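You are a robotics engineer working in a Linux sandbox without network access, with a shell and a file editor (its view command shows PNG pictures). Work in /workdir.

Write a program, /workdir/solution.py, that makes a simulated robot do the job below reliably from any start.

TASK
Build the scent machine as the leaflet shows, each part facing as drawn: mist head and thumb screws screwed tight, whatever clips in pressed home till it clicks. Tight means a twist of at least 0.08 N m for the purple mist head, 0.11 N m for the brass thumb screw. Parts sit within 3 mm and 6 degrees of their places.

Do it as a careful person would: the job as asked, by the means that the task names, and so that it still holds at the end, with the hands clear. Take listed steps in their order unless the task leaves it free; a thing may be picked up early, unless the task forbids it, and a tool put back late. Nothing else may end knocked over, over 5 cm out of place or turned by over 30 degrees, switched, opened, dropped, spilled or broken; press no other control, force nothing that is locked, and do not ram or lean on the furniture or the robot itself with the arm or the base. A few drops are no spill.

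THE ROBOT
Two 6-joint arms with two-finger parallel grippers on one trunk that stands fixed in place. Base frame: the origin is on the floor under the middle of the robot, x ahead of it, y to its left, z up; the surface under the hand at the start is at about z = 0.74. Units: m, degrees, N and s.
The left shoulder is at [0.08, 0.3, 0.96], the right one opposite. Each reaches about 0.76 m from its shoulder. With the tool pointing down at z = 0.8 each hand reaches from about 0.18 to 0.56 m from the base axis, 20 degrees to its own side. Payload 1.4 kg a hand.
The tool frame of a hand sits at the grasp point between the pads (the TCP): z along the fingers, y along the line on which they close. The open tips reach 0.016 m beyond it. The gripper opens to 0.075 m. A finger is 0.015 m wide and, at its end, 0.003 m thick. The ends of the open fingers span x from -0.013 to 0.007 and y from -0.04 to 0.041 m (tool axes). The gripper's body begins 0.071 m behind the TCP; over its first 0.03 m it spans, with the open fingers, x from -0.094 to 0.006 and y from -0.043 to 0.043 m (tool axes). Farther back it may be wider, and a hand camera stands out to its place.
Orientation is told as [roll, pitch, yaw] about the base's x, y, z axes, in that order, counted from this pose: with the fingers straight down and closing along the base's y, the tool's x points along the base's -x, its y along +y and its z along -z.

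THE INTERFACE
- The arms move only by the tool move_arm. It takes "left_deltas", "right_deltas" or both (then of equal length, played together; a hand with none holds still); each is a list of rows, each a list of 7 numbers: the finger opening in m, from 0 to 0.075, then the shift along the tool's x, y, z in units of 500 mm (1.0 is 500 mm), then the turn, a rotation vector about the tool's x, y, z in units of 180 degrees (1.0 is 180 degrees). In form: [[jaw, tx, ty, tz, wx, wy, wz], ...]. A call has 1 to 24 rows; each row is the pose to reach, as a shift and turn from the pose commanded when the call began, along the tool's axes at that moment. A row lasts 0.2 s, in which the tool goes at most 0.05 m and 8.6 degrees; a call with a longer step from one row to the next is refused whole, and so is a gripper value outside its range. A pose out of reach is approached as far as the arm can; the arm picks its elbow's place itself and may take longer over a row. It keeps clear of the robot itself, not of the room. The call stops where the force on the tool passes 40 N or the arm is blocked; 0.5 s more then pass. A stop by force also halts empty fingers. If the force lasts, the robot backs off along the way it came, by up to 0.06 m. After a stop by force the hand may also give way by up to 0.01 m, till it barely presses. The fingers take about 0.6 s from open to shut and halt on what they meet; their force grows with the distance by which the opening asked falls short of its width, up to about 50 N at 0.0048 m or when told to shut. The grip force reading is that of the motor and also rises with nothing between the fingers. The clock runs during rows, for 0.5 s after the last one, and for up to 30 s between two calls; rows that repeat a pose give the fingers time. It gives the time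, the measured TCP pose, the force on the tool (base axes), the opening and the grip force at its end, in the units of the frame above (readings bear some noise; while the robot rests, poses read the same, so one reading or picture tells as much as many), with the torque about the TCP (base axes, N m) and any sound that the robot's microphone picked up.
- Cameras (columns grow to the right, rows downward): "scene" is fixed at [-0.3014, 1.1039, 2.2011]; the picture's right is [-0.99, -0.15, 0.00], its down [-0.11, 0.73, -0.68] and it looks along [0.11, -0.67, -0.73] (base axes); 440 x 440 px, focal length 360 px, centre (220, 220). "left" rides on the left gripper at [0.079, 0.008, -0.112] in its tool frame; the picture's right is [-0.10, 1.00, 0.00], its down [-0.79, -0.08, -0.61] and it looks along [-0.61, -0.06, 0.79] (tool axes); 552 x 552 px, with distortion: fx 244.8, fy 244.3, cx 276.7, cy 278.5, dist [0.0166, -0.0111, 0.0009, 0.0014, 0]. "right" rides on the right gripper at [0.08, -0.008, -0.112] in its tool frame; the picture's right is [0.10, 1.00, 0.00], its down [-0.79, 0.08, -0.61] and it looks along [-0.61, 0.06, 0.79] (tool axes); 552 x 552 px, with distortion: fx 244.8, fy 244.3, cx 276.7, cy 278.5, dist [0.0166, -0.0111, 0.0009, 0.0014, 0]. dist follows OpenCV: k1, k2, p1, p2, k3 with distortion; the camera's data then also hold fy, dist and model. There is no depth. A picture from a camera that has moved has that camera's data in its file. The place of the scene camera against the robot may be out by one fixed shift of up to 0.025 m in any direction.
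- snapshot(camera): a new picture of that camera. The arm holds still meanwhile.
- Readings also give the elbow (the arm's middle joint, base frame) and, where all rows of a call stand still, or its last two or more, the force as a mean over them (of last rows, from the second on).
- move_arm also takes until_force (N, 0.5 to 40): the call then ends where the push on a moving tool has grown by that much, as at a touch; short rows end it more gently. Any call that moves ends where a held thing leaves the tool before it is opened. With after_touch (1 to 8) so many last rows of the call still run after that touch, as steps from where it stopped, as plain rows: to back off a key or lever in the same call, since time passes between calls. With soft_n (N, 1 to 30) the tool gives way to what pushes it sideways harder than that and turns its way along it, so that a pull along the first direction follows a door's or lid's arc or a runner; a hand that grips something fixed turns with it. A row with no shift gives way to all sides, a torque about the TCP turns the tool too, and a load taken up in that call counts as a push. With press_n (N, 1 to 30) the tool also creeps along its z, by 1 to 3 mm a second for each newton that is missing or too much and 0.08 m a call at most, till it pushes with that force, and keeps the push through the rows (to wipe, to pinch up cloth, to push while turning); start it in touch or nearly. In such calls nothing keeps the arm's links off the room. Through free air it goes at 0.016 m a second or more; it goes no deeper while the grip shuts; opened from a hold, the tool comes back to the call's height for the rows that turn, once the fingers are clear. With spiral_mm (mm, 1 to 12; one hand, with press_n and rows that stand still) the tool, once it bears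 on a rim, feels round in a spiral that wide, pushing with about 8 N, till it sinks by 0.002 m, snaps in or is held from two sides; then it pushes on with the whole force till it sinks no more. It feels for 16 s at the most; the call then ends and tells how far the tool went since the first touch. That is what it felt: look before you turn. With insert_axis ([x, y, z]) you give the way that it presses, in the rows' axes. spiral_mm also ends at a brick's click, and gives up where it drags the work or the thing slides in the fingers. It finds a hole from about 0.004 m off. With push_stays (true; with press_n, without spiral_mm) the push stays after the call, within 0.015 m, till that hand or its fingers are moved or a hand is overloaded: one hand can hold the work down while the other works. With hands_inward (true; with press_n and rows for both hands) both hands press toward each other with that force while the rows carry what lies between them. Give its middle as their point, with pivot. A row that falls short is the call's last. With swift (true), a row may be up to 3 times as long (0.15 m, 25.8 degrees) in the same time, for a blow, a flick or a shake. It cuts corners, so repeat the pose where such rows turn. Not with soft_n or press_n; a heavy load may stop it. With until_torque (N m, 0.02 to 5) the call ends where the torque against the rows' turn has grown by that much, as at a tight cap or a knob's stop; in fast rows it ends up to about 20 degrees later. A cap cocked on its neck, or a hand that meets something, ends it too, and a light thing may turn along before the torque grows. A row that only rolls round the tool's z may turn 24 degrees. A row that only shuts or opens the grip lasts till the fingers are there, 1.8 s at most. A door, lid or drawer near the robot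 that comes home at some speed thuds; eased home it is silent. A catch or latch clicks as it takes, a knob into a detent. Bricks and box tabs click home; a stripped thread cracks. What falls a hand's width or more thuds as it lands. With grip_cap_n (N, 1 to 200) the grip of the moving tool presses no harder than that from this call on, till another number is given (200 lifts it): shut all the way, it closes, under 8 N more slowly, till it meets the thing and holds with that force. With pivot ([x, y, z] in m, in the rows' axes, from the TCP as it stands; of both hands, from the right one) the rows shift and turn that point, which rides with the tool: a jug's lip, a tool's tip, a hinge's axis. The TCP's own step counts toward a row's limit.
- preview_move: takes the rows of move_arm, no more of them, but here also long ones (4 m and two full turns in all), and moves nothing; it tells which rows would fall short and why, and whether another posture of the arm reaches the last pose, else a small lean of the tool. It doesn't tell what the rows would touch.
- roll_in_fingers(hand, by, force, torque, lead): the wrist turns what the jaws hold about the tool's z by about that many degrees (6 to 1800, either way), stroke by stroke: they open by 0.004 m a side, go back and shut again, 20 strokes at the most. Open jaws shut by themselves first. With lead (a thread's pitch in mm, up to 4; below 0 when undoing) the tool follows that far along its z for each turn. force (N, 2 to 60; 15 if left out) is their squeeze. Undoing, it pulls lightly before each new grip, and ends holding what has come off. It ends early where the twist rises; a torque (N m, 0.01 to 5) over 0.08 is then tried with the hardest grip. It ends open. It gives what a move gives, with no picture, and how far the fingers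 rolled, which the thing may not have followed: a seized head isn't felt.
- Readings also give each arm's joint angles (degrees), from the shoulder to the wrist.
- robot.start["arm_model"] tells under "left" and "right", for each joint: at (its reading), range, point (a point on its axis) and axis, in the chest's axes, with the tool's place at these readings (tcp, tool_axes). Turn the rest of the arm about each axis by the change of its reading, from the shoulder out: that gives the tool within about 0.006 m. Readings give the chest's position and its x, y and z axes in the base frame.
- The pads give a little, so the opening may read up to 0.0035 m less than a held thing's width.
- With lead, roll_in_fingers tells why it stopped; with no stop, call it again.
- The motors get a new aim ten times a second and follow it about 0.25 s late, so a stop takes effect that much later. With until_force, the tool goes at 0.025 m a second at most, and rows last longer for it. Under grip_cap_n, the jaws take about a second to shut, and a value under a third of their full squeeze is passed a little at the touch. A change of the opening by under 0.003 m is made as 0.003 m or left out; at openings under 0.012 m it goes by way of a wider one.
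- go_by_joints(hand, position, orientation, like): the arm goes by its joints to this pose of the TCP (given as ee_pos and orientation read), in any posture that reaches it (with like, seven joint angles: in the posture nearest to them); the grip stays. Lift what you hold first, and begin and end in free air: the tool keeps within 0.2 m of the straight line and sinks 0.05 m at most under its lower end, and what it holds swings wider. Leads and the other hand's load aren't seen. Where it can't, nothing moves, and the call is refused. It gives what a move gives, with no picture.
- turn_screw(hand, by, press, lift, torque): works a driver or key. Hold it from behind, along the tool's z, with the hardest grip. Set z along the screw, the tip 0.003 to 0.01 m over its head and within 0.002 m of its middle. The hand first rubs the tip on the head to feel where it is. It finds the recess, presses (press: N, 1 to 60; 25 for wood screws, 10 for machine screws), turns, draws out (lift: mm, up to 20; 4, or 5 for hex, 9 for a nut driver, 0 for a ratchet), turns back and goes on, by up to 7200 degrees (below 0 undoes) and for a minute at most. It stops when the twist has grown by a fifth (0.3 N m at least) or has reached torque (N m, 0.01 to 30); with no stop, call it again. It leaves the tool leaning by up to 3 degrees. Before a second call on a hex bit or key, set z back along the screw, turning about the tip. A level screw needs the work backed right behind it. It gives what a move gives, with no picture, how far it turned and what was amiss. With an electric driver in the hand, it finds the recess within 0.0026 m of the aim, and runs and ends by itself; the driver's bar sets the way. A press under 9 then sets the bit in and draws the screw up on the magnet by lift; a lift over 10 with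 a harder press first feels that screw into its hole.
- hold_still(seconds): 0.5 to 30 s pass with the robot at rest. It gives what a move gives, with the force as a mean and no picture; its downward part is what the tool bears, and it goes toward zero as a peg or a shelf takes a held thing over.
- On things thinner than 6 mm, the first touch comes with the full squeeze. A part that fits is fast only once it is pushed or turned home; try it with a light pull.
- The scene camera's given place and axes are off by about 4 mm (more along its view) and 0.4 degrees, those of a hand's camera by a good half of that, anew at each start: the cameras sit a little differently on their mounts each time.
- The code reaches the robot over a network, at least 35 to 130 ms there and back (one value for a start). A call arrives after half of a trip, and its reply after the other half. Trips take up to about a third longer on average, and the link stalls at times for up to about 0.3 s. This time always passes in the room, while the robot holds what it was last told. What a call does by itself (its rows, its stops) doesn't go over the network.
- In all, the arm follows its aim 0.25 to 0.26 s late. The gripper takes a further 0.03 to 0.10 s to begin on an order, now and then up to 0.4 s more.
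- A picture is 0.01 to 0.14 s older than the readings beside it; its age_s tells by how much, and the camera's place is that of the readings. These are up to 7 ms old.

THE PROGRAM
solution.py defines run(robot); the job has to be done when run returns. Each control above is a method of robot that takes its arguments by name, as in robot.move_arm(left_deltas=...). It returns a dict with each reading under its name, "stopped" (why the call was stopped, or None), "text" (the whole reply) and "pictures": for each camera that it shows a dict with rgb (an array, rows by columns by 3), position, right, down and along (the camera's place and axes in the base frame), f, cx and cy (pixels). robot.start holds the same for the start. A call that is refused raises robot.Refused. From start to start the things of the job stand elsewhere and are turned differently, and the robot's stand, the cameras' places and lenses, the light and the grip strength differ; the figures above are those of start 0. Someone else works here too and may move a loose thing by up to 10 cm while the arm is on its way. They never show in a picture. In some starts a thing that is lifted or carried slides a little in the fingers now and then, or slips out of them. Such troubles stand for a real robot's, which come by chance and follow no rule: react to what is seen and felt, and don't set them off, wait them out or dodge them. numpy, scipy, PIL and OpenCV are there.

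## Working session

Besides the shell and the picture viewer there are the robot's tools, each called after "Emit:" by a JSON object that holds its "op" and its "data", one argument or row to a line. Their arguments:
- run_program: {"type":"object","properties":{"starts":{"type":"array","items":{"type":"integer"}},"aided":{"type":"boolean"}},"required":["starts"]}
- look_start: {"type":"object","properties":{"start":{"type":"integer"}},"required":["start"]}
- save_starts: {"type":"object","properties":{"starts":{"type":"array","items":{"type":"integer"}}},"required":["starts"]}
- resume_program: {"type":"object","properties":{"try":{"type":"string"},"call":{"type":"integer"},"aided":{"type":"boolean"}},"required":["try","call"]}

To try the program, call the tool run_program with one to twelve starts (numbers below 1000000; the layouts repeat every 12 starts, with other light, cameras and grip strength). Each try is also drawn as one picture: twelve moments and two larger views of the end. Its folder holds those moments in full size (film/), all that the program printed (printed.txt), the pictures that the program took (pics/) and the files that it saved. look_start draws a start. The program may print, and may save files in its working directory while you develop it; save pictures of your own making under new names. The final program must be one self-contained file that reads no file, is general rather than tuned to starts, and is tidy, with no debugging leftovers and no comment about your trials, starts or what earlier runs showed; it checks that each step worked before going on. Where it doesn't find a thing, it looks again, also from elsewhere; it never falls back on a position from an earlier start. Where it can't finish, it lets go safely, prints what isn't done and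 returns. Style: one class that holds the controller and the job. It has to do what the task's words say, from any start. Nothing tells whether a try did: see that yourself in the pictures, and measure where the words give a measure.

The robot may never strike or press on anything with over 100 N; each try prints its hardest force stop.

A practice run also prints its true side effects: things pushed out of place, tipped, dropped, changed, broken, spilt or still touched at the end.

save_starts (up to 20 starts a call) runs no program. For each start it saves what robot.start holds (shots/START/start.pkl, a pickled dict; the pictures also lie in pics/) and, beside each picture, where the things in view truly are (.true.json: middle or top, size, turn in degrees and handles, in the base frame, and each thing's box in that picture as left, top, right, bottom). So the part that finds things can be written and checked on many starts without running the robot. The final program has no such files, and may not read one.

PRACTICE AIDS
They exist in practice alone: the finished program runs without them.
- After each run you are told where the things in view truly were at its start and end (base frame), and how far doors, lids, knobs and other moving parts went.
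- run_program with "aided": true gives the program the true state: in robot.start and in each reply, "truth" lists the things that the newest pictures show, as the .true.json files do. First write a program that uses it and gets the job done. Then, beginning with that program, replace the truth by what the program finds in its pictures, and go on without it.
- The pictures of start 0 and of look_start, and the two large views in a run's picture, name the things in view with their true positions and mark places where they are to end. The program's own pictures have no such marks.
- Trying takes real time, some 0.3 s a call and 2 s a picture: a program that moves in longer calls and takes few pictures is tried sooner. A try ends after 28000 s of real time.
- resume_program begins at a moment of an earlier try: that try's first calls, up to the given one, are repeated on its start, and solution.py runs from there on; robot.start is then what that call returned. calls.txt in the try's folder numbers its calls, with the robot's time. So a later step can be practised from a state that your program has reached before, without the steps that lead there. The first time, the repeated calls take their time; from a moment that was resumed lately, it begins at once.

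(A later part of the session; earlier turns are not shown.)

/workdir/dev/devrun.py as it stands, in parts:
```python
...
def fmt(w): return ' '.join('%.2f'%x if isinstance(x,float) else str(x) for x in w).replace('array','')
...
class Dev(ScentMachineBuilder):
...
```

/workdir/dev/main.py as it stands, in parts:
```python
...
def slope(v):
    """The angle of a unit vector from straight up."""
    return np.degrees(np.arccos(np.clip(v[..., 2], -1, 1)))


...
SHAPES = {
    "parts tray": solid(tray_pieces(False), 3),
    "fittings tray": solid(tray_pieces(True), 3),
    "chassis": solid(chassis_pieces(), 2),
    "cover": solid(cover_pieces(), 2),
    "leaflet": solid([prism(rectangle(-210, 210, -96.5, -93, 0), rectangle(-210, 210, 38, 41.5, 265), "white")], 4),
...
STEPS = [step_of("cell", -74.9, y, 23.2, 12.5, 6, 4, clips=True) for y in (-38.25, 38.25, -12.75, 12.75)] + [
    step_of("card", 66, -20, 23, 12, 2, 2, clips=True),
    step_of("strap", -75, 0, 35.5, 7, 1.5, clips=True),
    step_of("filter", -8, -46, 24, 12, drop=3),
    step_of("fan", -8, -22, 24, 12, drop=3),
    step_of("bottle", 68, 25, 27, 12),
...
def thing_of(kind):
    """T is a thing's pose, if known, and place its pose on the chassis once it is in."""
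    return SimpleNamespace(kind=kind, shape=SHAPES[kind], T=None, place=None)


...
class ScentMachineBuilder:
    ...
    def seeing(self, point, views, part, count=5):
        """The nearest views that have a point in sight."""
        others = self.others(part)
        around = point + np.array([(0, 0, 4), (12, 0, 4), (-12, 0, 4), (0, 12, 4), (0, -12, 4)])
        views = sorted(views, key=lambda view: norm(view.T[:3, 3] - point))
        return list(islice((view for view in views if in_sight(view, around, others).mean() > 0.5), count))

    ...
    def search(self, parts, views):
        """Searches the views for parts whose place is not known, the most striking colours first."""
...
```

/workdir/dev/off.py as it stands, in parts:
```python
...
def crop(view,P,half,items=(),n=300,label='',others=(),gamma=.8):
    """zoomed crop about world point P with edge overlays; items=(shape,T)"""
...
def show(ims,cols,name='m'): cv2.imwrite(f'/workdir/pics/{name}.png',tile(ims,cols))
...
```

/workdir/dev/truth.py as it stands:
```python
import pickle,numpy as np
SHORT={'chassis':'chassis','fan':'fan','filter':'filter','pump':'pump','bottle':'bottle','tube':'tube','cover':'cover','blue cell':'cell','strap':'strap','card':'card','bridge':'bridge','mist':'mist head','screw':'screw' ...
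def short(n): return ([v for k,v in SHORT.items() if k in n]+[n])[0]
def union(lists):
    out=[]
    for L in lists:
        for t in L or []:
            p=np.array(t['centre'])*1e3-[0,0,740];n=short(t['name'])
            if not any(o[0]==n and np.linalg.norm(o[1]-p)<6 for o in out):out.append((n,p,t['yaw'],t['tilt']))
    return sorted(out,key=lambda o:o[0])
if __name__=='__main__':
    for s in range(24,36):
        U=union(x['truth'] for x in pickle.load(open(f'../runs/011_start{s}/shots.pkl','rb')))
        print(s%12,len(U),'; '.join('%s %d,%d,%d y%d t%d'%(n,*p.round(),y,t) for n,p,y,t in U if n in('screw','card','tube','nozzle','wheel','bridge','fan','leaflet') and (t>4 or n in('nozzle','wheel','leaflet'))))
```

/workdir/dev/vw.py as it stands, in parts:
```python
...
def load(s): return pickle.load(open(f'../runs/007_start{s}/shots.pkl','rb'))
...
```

```bash
cd /workdir/dev && cat > t_find.py <<'E'
from devrun import *
from off import crop,show
from truth import union
import glob
def stock(n):
    f=sorted(glob.glob(f'/workdir/runs/*_start{n}/ck_stock.pkl'))[-1]
    _,d=pickle.loads(zlib.decompress(open(f,'rb').read()))
    if 'things' in d:
        d['large']={k:d['things'][k] for k in("chassis","cover","fittings tray","parts tray","leaflet")};d['chassis'],d['cover']=d['large']['chassis'],d['large']['cover'];d['marks']=[]
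        for v in d['views']:v.screens=()
    b=Dev.__new__(Dev);vars(b).update(d);b.last_room=(None,None);b.note=b.picture=lambda *w:None
    for t in b.large.values():t.shape=SHAPES[t.kind];vars(t).setdefault('place',None)
    b.parts=[thing_of(s.kind) for s in STEPS if s.kind!='cover']
    U=[x['truth'] for x in pickle.load(open(f'/workdir/runs/011_start{24+int(n)%12}/shots.pkl','rb'))]
    b.truth=union(U+[list((d.get('truth') or {}).values())])
    A=np.array([[p for n,p,y,_ in b.truth if n==k][0][:2] for k in('chassis','cover','fittings tray')]);B=np.array([b.large[k].T[:2,3] for k in('chassis','cover','fittings tray')])
    A0,B0=A.mean(0),B.mean(0);u,_,vt=np.linalg.svd((B-B0).T@(A-A0));R=u@vt
    b.truth=[(k,np.r_[R@(p[:2]-A0)+B0,p[2]],y,t) for k,p,y,t in b.truth]
    return b
def report(b):
    out=[]
    for p in b.parts:
        c=[(norm(x-(p.T[:3,3] if p.T is not None else 0)),t,x) for k,x,y,t in b.truth if k==p.kind]
        if p.T is None:out.append('%s MISSING %s'%(p.kind,c[0][2].round() if c else ''));continue
        e,t,x=min(c,key=lambda a:a[0]) if c else (-1,0,0)
        mt=slope(p.T[:3,2]);bad=e>9 or e<0 or p.merit<.85 or (p.kind!='cell' and min(abs(mt-t),abs(abs(mt-t)-90)if p.kind in('bridge','fan') else 99,abs(mt+t-180)if p.kind in('wheel','filter','fan','strap','bridge') else 99)>8)
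        if bad:out.append('%s e%.0f tilt %.0f/%.0f sup %.2f like %.2f'%(p.kind,e,mt,t,p.fit.support,p.fit.likeness))
    return '; '.join(out)
if __name__=='__main__':
  for n in sys.argv[1:]:
    b=stock(n)
    if len(sys.argv)==2:b.note=lambda *w:print(fmt(w))
    t=time.time();b.search(b.parts,b.views)
    print(n,len(b.views),'%.1fs'%(time.time()-t),report(b),flush=True)
    pickle.dump([p.T for p in b.parts],open(f'found{n}.pkl','wb'))
E
(python3 t_find.py 36 37 38 39 40 41 > /tmp/a.txt 2>&1 &  python3 t_find.py 42 43 44 45 46 47 > /tmp/b.txt 2>&1; wait); cat /tmp/a.txt /tmp/b.txt
cat > look2.py <<'E'
from t_find import *
ims=[]
for n in range(36,48):
    b=stock(n)
    for kind in sys.argv[1:]:
        P=[p for k,p,y,t in b.truth if k==kind]
        if not P:print(n,'no truth',kind);continue
        V=b.seeing(P[0],b.views,None,3)
        ims+=[crop(v,P[0],30,[],150,label='%d d%.0f'%(n,norm(v.T[:3,3]-P[0]))) for v in (V*3)[:3]]
show(ims,12)
E
python3 look2.py nozzle wheel
```

```text
36 42 15.1s strap e13 tilt 1/0 sup 0.70 like 0.71; tube e7 tilt 88/75 sup 0.60 like 0.19; nozzle e543 tilt 179/0 sup 0.29 like 0.42
Traceback (most recent call last):
  File "/workdir/dev/t_find.py", line 31, in <module>
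    b=stock(n)
  File "/workdir/dev/t_find.py", line 16, in stock
    A=np.array([[p for n,p,y,_ in b.truth if n==k][0][:2] for k in('chassis','cover','fittings tray')]);B=np.array([b.large[k].T[:2,3] for k in('chassis','cover','fittings tray')])
                ~~~~~~~~~~~~~~~~~~~~~~~~~~~~~~~~~~^^^
IndexError: list index out of range
42 43 16.1s card e7 tilt 84/90 sup 0.48 like 0.32; filter e9 tilt 2/0 sup 0.53 like 0.31; nozzle e9 tilt 90/0 sup 0.33 like 0.64
43 46 11.3s bottle e7 tilt 89/0 sup 0.61 like 0.76; pump e2 tilt 180/0 sup 0.52 like 0.33; nozzle e738 tilt 159/0 sup 0.39 like 0.44
Traceback (most recent call last):
  File "/workdir/dev/t_find.py", line 31, in <module>
    b=stock(n)
  File "/workdir/dev/t_find.py", line 16, in stock
    A=np.array([[p for n,p,y,_ in b.truth if n==k][0][:2] for k in('chassis','cover','fittings tray')]);B=np.array([b.large[k].T[:2,3] for k in('chassis','cover','fittings tray')])
                ~~~~~~~~~~~~~~~~~~~~~~~~~~~~~~~~~~^^^
IndexError: list index out of rangeTraceback (most recent call last):
  File "/workdir/dev/look2.py", line 4, in <module>
    b=stock(n)
  File "/workdir/dev/t_find.py", line 16, in stock
    A=np.array([[p for n,p,y,_ in b.truth if n==k][0][:2] for k in('chassis','cover','fittings tray')]);B=np.array([b.large[k].T[:2,3] for k in('chassis','cover','fittings tray')])
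                ~~~~~~~~~~~~~~~~~~~~~~~~~~~~~~~~~~^^^
IndexError: list index out of range
```

```bash
cd /workdir; ls; wc -l src/*.py
```

```text
dev
pics
runs
shots
solution.py
src
start0
   284 src/a_geom.py
    97 src/b_shapes.py
   118 src/c_vision.py
   210 src/d_search.py
   107 src/e_plan.py
   104 src/f_grasp.py
    70 src/m_class.py
   261 src/n_see.py
   152 src/o_move.py
   145 src/p_survey.py
   290 src/q_handle.py
   256 src/r_job.py
  2094 total
```

```bash
cd /workdir; cat src/a_geom.py src/b_shapes.py
```

```text
"""Builds the scent machine with two arms, guided by the hand cameras.

Lengths are in mm and angles in degrees, in the robot's base axes with the table top at z = 0.
Poses are 4x4 matrices; most helpers also take stacks of them.
"""
from functools import lru_cache, partial
from itertools import islice
from types import SimpleNamespace

import cv2
import numpy as np
from numpy.linalg import inv, norm
from scipy.ndimage import distance_transform_edt
from scipy.optimize import least_squares
from scipy.spatial.transform import Rotation

# ---------------------------------------------------------------- rigid motions


def at(x=0.0, y=0.0, z=0.0):
    """A pure shift."""
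    p = np.stack(np.broadcast_arrays(x, y, z), -1)
    T = np.zeros(p.shape[:-1] + (4, 4)) + np.eye(4)
    T[..., :3, 3] = p
    return T


def about(axis, degrees):
    """A pure turn about the x, y or z axis."""
    a, k = np.radians(degrees), "xyz".index(axis)
    i, j = (k + 1) % 3, (k + 2) % 3
    T = np.zeros(np.shape(a) + (4, 4)) + np.eye(4)
    T[..., i, i] = T[..., j, j] = np.cos(a)
    T[..., j, i], T[..., i, j] = np.sin(a), -np.sin(a)
    return T


def apply(T, points):
    return points @ np.swapaxes(T[..., :3, :3], -1, -2) + T[..., None, :3, 3]


def nudged(T, step):
    """T shifted by step[:3] and turned about its own origin by the rotation vector step[3:]."""
    step = np.asarray(step, float)
    turn = Rotation.from_rotvec(step[..., 3:].reshape(-1, 3), degrees=True).as_matrix()
    out = at(*np.moveaxis(T[..., :3, 3] + step[..., :3], -1, 0))
    out[..., :3, :3] = turn.reshape(step.shape[:-1] + (3, 3)) @ T[..., :3, :3]
    return out


def step_between(A, B):
    """The step with which nudged() takes A to B."""
    turn = B[..., :3, :3] @ np.swapaxes(A[..., :3, :3], -1, -2)
    w = Rotation.from_matrix(turn.reshape(-1, 3, 3)).as_rotvec(degrees=True)
    return np.concatenate([B[..., :3, 3] - A[..., :3, 3], w.reshape(turn.shape[:-1])], -1)


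def apart(A, B):
    """Distance and angle between two poses."""
    step = step_between(A, B)
    return norm(step[..., :3], axis=-1), norm(step[..., 3:], axis=-1)


def unit(v):
    return v / (norm(v, axis=-1, keepdims=True) + 1e-12)


def slope(v):
    """The angle of a unit vector from straight up."""
    return np.degrees(np.arccos(np.clip(v[..., 2], -1, 1)))


def levelled(T, z):
    """T set upright at the height z."""
    return at(T[0, 3], T[1, 3], z) @ about("z", np.degrees(np.arctan2(T[1, 0], T[0, 0])))


def spread(shift, turn):
    """A pose covariance from standard deviations (numbers, or one for each axis)."""
    return np.diag(np.r_[np.ones(3) * shift, np.ones(3) * turn] ** 2)


def carried(cov, T, point):
    """The covariance of the pose T, given in its own axes, as it bears on something fixed to T at that point."""
    lever = np.eye(6)
    lever[:3, 3:] = np.radians(np.cross(point - T[:3, 3], np.eye(3)))
    lever = lever @ np.kron(np.eye(2), T[:3, :3])
    return lever @ cov @ lever.T


# ---------------------------------------------------------------- the arms

SIDE = {"left": 1.0, "right": -1.0}
OTHER = {"left": "right", "right": "left"}
TABLE_HEIGHT = 740.0
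DOWN = about("y", 180)
JOINT_MIN = np.array([-148.0, -88, 26, -87, 3, -117])
JOINT_MAX = np.array([173.0, 118, 175, 87, 177, 117])
SHOULDER_X, SHOULDER_Y, SHOULDER_Z, SHOULDER_OUT = 60.0, 300.0, 220.0, 20.0
UPPER_ARM, FOREARM, FOREARM_RISE, WRIST = 264.0, 245.0, 60.0, 74.0
WRIST_TO_TCP = np.array([44.0, 0.0, 166.3])


def forward(hand, q):
    """The tool pose for six joint angles."""
    s = SIDE[hand]
    q1, q2, q3, q4, q5, q6 = np.moveaxis(np.asarray(q, float), -1, 0)
    return (at(SHOULDER_X, s * SHOULDER_Y, SHOULDER_Z) @ about("z", -s * q1) @ at(SHOULDER_OUT)
            @ about("y", q2) @ at(z=UPPER_ARM) @ about("y", q3 - 90) @ at(FOREARM, 0, FOREARM_RISE)
            @ about("y", q4 - 90) @ at(z=-WRIST) @ about("x", s * (q5 - 90)) @ about("z", s * q6)
            @ DOWN @ at(*WRIST_TO_TCP))


def inverse(hand, T, least_bend=0.0):
    """Joint angles for a tool pose, and the room left to the limits (below 0: out of reach)."""
    s, R = SIDE[hand], T[..., :3, :3]
    wrist = T[..., :3, 3] - R @ WRIST_TO_TCP - [SHOULDER_X, s * SHOULDER_Y, SHOULDER_Z]
    heading = np.arctan2(wrist[..., 1], wrist[..., 0])
    c, n = np.cos(heading), np.sin(heading)

    def in_arm_plane(v):
        return v[..., 0] * c + v[..., 1] * n, v[..., 1] * c - v[..., 0] * n, v[..., 2]

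    out, left, up = in_arm_plane(R[..., 2])
    roll, pitch = np.arcsin(np.clip(left, -1, 1)), np.arctan2(-out, -up)
    cp, sp = np.cos(pitch), np.sin(pitch)
    out, left, up = in_arm_plane(-R[..., 0])
    spin = np.arctan2(left * np.cos(roll) + (out * sp + up * cp) * np.sin(roll), out * cp - up * sp)
    reach = np.hypot(wrist[..., 0], wrist[..., 1]) - SHOULDER_OUT + WRIST * sp
    height = wrist[..., 2] + WRIST * cp
    lower, span = np.hypot(FOREARM, FOREARM_RISE), np.hypot(reach, height)
    bend = np.arccos(np.clip((span ** 2 - UPPER_ARM ** 2 - lower ** 2) / (2 * UPPER_ARM * lower),
                             -1, np.cos(np.radians(least_bend))))
    q2 = np.arctan2(reach, height) - np.arctan2(lower * np.sin(bend), UPPER_ARM + lower * np.cos(bend))
    q3 = bend + np.arctan2(FOREARM_RISE, FOREARM)
    q = np.degrees(np.stack([-s * heading, q2, q3, pitch + np.pi - q2 - q3, np.pi / 2 + s * roll, s * spin], -1))
    return q, np.minimum(np.minimum(q - JOINT_MIN, JOINT_MAX - q).min(-1), UPPER_ARM + lower - span)


def nearest_joints(hand, T):
    """Joint angles within the limits that bring the tool to T, or near it with the elbow still bent."""
    return np.clip(inverse(hand, T, 14)[0], JOINT_MIN, JOINT_MAX)


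def joint_errors(errors, q):
    """What the joint readings miss: an offset each, and the give of the arm under its own weight."""
    upper = np.sin(np.radians(q[..., 1]))
    lower = np.sin(np.radians(q[..., 1] + q[..., 2] - 10))
    tool = np.sin(np.radians(q[..., 1] + q[..., 2] + q[..., 3]))
    load = np.stack([upper + 0.6 * lower + 0.25 * tool, lower + 0.4 * tool, tool], -1)
    out = errors[:6] + 0 * q
    out[..., 1:4] += errors[6:9] * load
    return out


def true_pose(hand, errors, q):
    """Where the tool truly is. errors: 6 joint offsets, 3 gives, the arm's shift, the fingers' nudge."""
    return at(*errors[9:12]) @ forward(hand, q + joint_errors(errors, q)) @ nudged(np.eye(4), errors[12:])


def joints_for(hand, errors, T):
    """The joint readings at which the tool is truly at T, and the room left to the limits."""
    q, room = inverse(hand, at(*-errors[9:12]) @ T @ inv(nudged(np.eye(4), errors[12:])))
    q = q - joint_errors(errors, q - errors[:6])
    return q, np.minimum(room, np.minimum(q - JOINT_MIN, JOINT_MAX - q).min(-1))


# ---------------------------------------------------------------- solids made of convex pieces


def prism(low, high, colour, sharp=True, rims=True):
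    """A convex piece between two rings of corners, both counter-clockwise seen from the second."""
    return SimpleNamespace(corners=np.array([low, high], float), colour=colour, sharp=sharp, rims=rims, depth=0)


def rectangle(x0, x1, y0, y1, z):
    return [(x0, y0, z), (x1, y0, z), (x1, y1, z), (x0, y1, z)]


def box(length, width, z0, z1, colour, x=0.0, y=0.0):
    sides = x - length / 2, x + length / 2, y - width / 2, y + width / 2
    return prism(rectangle(*sides, z0), rectangle(*sides, z1), colour)


def cylinder(diameter, z0, z1, colour, x=0.0, y=0.0, top=None):
    a = np.radians(np.arange(0, 360, 18) + 9)
    rings = [np.c_[x + 0.504 * d * np.cos(a), y + 0.504 * d * np.sin(a), 0 * a + z]
             for d, z in ((diameter, z0), (top or diameter, z1))]
    return prism(*rings, colour, sharp=False)


def disc(diameter, z, colour, x=0.0, y=0.0):
    """A round mark or hole on an upper face."""
    return cylinder(diameter, z - 0.8, z + 0.1, colour, x, y)


def patch(length, width, z, colour, x=0.0, y=0.0):
    """A square-cornered mark or pocket on an upper face."""
    return box(length, width, z - 0.8, z + 0.1, colour, x, y)


def pocket(mark, depth):
    """Makes a mark the mouth of a pocket."""
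    mark.depth = depth
    return mark


def placed(T, pieces):
    return [prism(*apply(T, p.corners), p.colour, p.sharp, p.rims) for p in pieces]


def solid(pieces, spacing=1.5):
    """Bounding planes and edge samples of a union of convex pieces."""
    planes, edges, count, faces = [], [], 0, 2 + max(piece.corners.shape[1] for piece in pieces)
    for piece in pieces:
        low, high = piece.corners
        n = len(low)
        ring, on = np.arange(n), (np.arange(n) + 1) % n
        side = unit(np.cross(low[on] - low, high - low))
        up = np.tile(unit(np.cross(low[1] - low[0], low[2] - low[1])), (n, 1))
        normals = np.r_[side, up[:1], -up[:1]]
        planes.append(np.resize(np.c_[normals, (normals * np.r_[low, high[:1], low[:1]]).sum(1)], (faces, 4)))
        kinds = [(on, on + n, side, side[on], (piece.sharp, False))]
        if piece.rims:
            kinds += [(ring, on, side, -up, (True, True)), (ring + n, on + n, side, up, (True, True))]
        edges += [np.c_[a + count, b + count, n1, n2, np.tile(flags, (n, 1))] for a, b, n1, n2, flags in kinds]
        count += 2 * n
    corners, edges = np.concatenate([p.corners.reshape(-1, 3) for p in pieces]), np.concatenate(edges)
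    length = norm(corners[edges[:, 1].astype(int)] - corners[edges[:, 0].astype(int)], axis=1)
    repeats = np.ceil(length / spacing).astype(int) * (length > 1 - 0.4 * edges[:, 9])
    share = np.concatenate([(np.arange(k) + 0.5) / k for k in repeats if k])
    edges, length = np.repeat(edges, repeats, 0), np.repeat(length / np.maximum(repeats, 1), repeats)
    ends = edges[:, :2].astype(int)
    along = corners[ends[:, 1]] - corners[ends[:, 0]]
    points = corners[ends[:, 0]] + share[:, None] * along
    centres = np.array([p.corners.mean((0, 1)) for p in pieces])
    shape = SimpleNamespace(pieces=pieces, planes=np.array(planes), corners=corners, centres=centres,
                            radii=np.array([norm(p.corners - c, axis=2).max() for p, c in zip(pieces, centres)]),
                            radius=norm(corners, axis=1).max(), templates=None)
    keep = depth_in(shape, points) < 0.3
    shape.points, shape.tangents, shape.lengths = points[keep], unit(along[keep]), length[keep]
    shape.normals, shape.sharp = edges[keep, 2:8].reshape(-1, 2, 3), edges[keep, 8] > 0
    shape.ends, shape.share = ends[keep], share[keep]  #DBG
    return shape


def depth_in(shape, points):
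    """How deep each point lies in a solid; below 0 it is at least that far outside."""
    flat = points.reshape(-1, 3)
    depth = [(planes[:, 3] - flat @ planes[:, :3].T).min(1) for planes in shape.planes]
    return np.max(depth, 0).reshape(points.shape[:-1])


def cast(shape, origins, rays):
    """How far each ray runs till it enters a solid, and which piece it meets there."""
    origins = np.broadcast_to(origins, rays.shape)
    along = rays @ shape.centres.T - (rays * origins).sum(1)[:, None]
    away = (shape.centres ** 2).sum(1) - 2 * origins @ shape.centres.T + (origins ** 2).sum(1)[:, None]
    i, k = np.nonzero(away - along ** 2 < shape.radii ** 2)
    planes = shape.planes[k]
    gap = planes[..., 3] - 0.05 - np.einsum("ijk,ik->ij", planes[..., :3], origins[i])
    rate = np.einsum("ijk,ik->ij", planes[..., :3], rays[i]) + 1e-12
    enter = np.where(rate < 0, gap / rate, 0).max(1)
    hit = enter < np.where(rate > 0, gap / rate, np.inf).min(1)
    run = np.full(along.shape, np.inf)
    run[i[hit], k[hit]] = enter[hit]
    return run.min(1), run.argmin(1)


def skin(pieces, spacing):
    """Points strewn over the faces of some pieces."""
    points = []
    for piece in pieces:
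        low, high = piece.corners
        rings = list(np.linspace(low, high, int(norm(high - low, axis=1).max() / spacing) + 2))
        for cap in piece.corners if piece.rims else ():
            rings += list(np.linspace(cap, cap * 0 + cap.mean(0), int(norm(cap.std(0)) / spacing) + 2)[1:])
        for ring in rings:
            for a, b in zip(ring, np.roll(ring, -1, 0)):
                points += list(np.linspace(a, b, int(norm(b - a) / spacing) + 1, endpoint=False))
    points = np.array(points)
    return points[np.unique(np.round(points / (0.6 * spacing)), axis=0, return_index=True)[1]]


# ---------------------------------------------------------------- the kit and the gripper

DECK, TRAY_FLOOR = 16.0, 6.0
SCREW_POSTS = (-34, 48), (96, -48)


def chassis_pieces():
    pieces = [box(230, 135, 0, 3, "grey"), box(217, 122, 3, DECK, "grey"),
              pocket(patch(37, 37, DECK, "grey", 68, 25), 13), pocket(disc(28, DECK, "grey", -12, 18), 13),
              pocket(patch(41, 13, DECK, "grey", -8, -22), 13), pocket(patch(41, 9, DECK, "grey", -8, -46), 13),
              pocket(patch(51, 3.4, DECK, None, 66, -20), 13),
              cylinder(12, DECK, 73, "grey", 45, -47), cylinder(6, 73, 88, "grey", 45, -47),
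              cylinder(12, DECK, 46, "grey", 22, 18), cylinder(6, 46, 53.3, "grey", 22, 18)]
    for x, y in SCREW_POSTS:
        pieces += [cylinder(13, DECK, 76, "grey", x, y), disc(5.3, 76, None, x, y)]
    for s in (-1, 1):
        pieces += [box(2.8, 97.5, DECK, 28.5, "black", -75 + 27.4 * s),
                   pocket(cylinder(8.5, DECK, 29.5, "black", -75, 53.5 * s), 8),
                   pocket(cylinder(6, 29.5, 37.6, "black", -75, 53.5 * s), 16)]
        pieces += [box(5.7, width, DECK, 23.3, "black", -75 + 19 * s, y)
                   for y, width in ((-47.4, 2.7), (-25.5, 9.8), (0, 9.8), (25.5, 9.8), (47.4, 2.7))]
    return pieces


def tray_pieces(fittings):
    pieces = [box(260, 280, 0, 6, "grey")]
    for s in (-1, 1):
        pieces += [box(260, 3.5, 6, 10, "grey", 0, 138.25 * s), box(3.5, 273, 6, 10, "grey", 128.25 * s)]
    if not fittings:
        return pieces + [box(66, 122, 6, 11, "grey", -83, -70)] + [
            pocket(patch(52.4, 10.3, 11, "grey", -83, y), 2) for y in (-115, -85, -55, -25)]
    for x, length, width, top, slot in ((-85, 56, 26, 18, (41.5, 13.5)), (0, 56, 22, 18, (41.5, 9.5)),
                                        (85, 64, 18, 17, (51.5, 3.9))):
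        pieces += [box(length, width, 6, top, "grey", x, -100), pocket(patch(*slot, top, None, x, -100), 10)]
    return pieces + [box(80, 24, 6, 20, "grey", 50, -30), disc(6, 20, None, 24, -30), disc(6, 20, None, 76, -30),
                     box(26, 26, 6, 46, "grey", 0, 100), disc(7, 46, None, 0, 100)]


def cover_pieces():
    holes = [(6.3, x, y) for x, y in SCREW_POSTS] + [(8, 45, -47), (12.8, 68, 25)]
    return [box(224, 129, 0, 77, "white"), box(59, 14.7, 77, 96, "wood", -2, -5)] + [
        disc(d, 77, None, x, y) for d, x, y in holes]


UPRIGHT = about("x", 90)  # stands flat pieces on edge, their upper faces toward -y
SHAPES = {
    "parts tray": solid(tray_pieces(False), 3),
    "fittings tray": solid(tray_pieces(True), 3),
    "chassis": solid(chassis_pieces(), 2),
    "cover": solid(cover_pieces(), 2),
    "leaflet": solid([prism(rectangle(-210, 210, -96.5, -93, 0), rectangle(-210, 210, 38, 41.5, 265), "white")], 4),
    "strap": solid([box(16, 120, -5, 5, "red")] + [cylinder(6.4, -5.1, 5.1, None, 0, y) for y in (-53.5, 53.5)]),
    "cell": solid(placed(about("y", 90), [cylinder(14.5, -25, 9, "blue"), cylinder(14.5, 9, 24.2, "white")])),
    "mist head": solid([cylinder(29.6, -23.7, 11.7, "purple"), cylinder(9.6, 11.7, 23.7, "purple"),
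                        cylinder(19, -23.8, -23, None)]),
    "card": solid(placed(UPRIGHT, [box(50, 38, -1.2, 1.2, "green"), box(16, 12, 1.2, 6.8, "black", -10, 2),
                                   box(10, 10, 1.2, 6.8, "black", 12, 6)]
                         + [box(2.7, 7.5, -1.3, 1.3, "gold", x, -15) for x in range(-20, 21, 5)])),
    "bridge": solid([box(50, 14, -7, 7, "orange")] + [cylinder(7, -7.1, -6.3, None, x) for x in (-17, 17)]),
    "bottle": solid([box(35, 35, -22.5, 12.5, "brown"), cylinder(17.5, 12.5, 23, "brown"), disc(8.5, 23, "brown")]),
    "filter": solid([box(40, 8, -20, 20, "yellow"), box(33, 8.2, -16.5, 16.5, "white")]),
    "screw": solid([cylinder(4.8, -12, 1, "brass"), cylinder(20, 1, 12, "brass")]),
    "fan": solid(placed(UPRIGHT, [box(40, 40, -6, 6, "black"), cylinder(14, -6.1, 6.1, "grey")])),
    "wheel": solid([cylinder(22, -7, 7, "black")]),
    "pump": solid([cylinder(27, -25, 0, "grey"), cylinder(27, 0, 17, "white"), cylinder(6, 17, 25, "white")]),
    "tube": solid([cylinder(5.6, -23.5, 15, "white"), cylinder(14, 15, 23.5, "white")]),
    "nozzle": solid([cylinder(22, -9.5, 1.5, None), cylinder(22, 1.5, 9.5, "white", top=10), disc(5, 9.5, "black")]),
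}
# The ways in which each part can rest square on a flat top, the usual one first.
RESTING = {kind: about("x", [0, 90, 180]) for kind in ("mist head", "bottle", "screw", "pump", "tube", "nozzle")} | {
    "strap": about("y", [0, 90]), "cell": about("y", [0, 90, 270]), "card": about("x", [90, 270, 0]),
    "bridge": about("x", [0]), "filter": about("x", [0, 90]), "fan": about("x", [0, 90]), "wheel": about("x", [0, 90])}
COVER_TO_TRAY = at(y=-69)  # the kit comes with the cover on the back half of the parts tray
LANDMARKS = ("chassis", "parts tray", "fittings tray")
HEAVY = "chassis", "cover"

# Sections through a finger, from the tip back: z, the span in x, and the span in y beyond half the opening.
FINGER = [(16, -4.5, 6.1, 0, 2.7), (5.6, -15.7, 5.7, 0.25, 5), (-8.4, -27.9, 4.9, 0.9, 8),
          (-28.4, -46.4, 5.2, 2.4, 16), (-50.4, -77.2, 4.9, 3.5, 25.4), (-58, -98, 5, 3.5, 28), (-72, -98, 5, 0, 28)]


def finger_pieces(jaw, sections=len(FINGER)):
    pieces = []
    for s in (-1, 1):
        rings = np.array([rectangle(x0, x1, *sorted((s * (jaw / 2 + y0), s * (jaw / 2 + y1))), z)
                          for z, x0, x1, y0, y1 in FINGER[:sections]])
        pieces += [prism(rings[0] - [0, 0, 0.9], rings[0], None)]
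        pieces += [prism(back, front, None, rims=False) for front, back in zip(rings, rings[1:])]
    return pieces


HAND_BODY = [box(102, 88, -104, -70, None, -44), cylinder(70, -205, -104, None, -44),
             box(34, 44, -140, -98, None, 82), box(80, 30, -150, -122, None, 30)]
ONE_FINGER, BODY = solid(finger_pieces(0)[len(FINGER):], 20), solid(HAND_BODY, 20)
JAW_OPEN = 75.0
```

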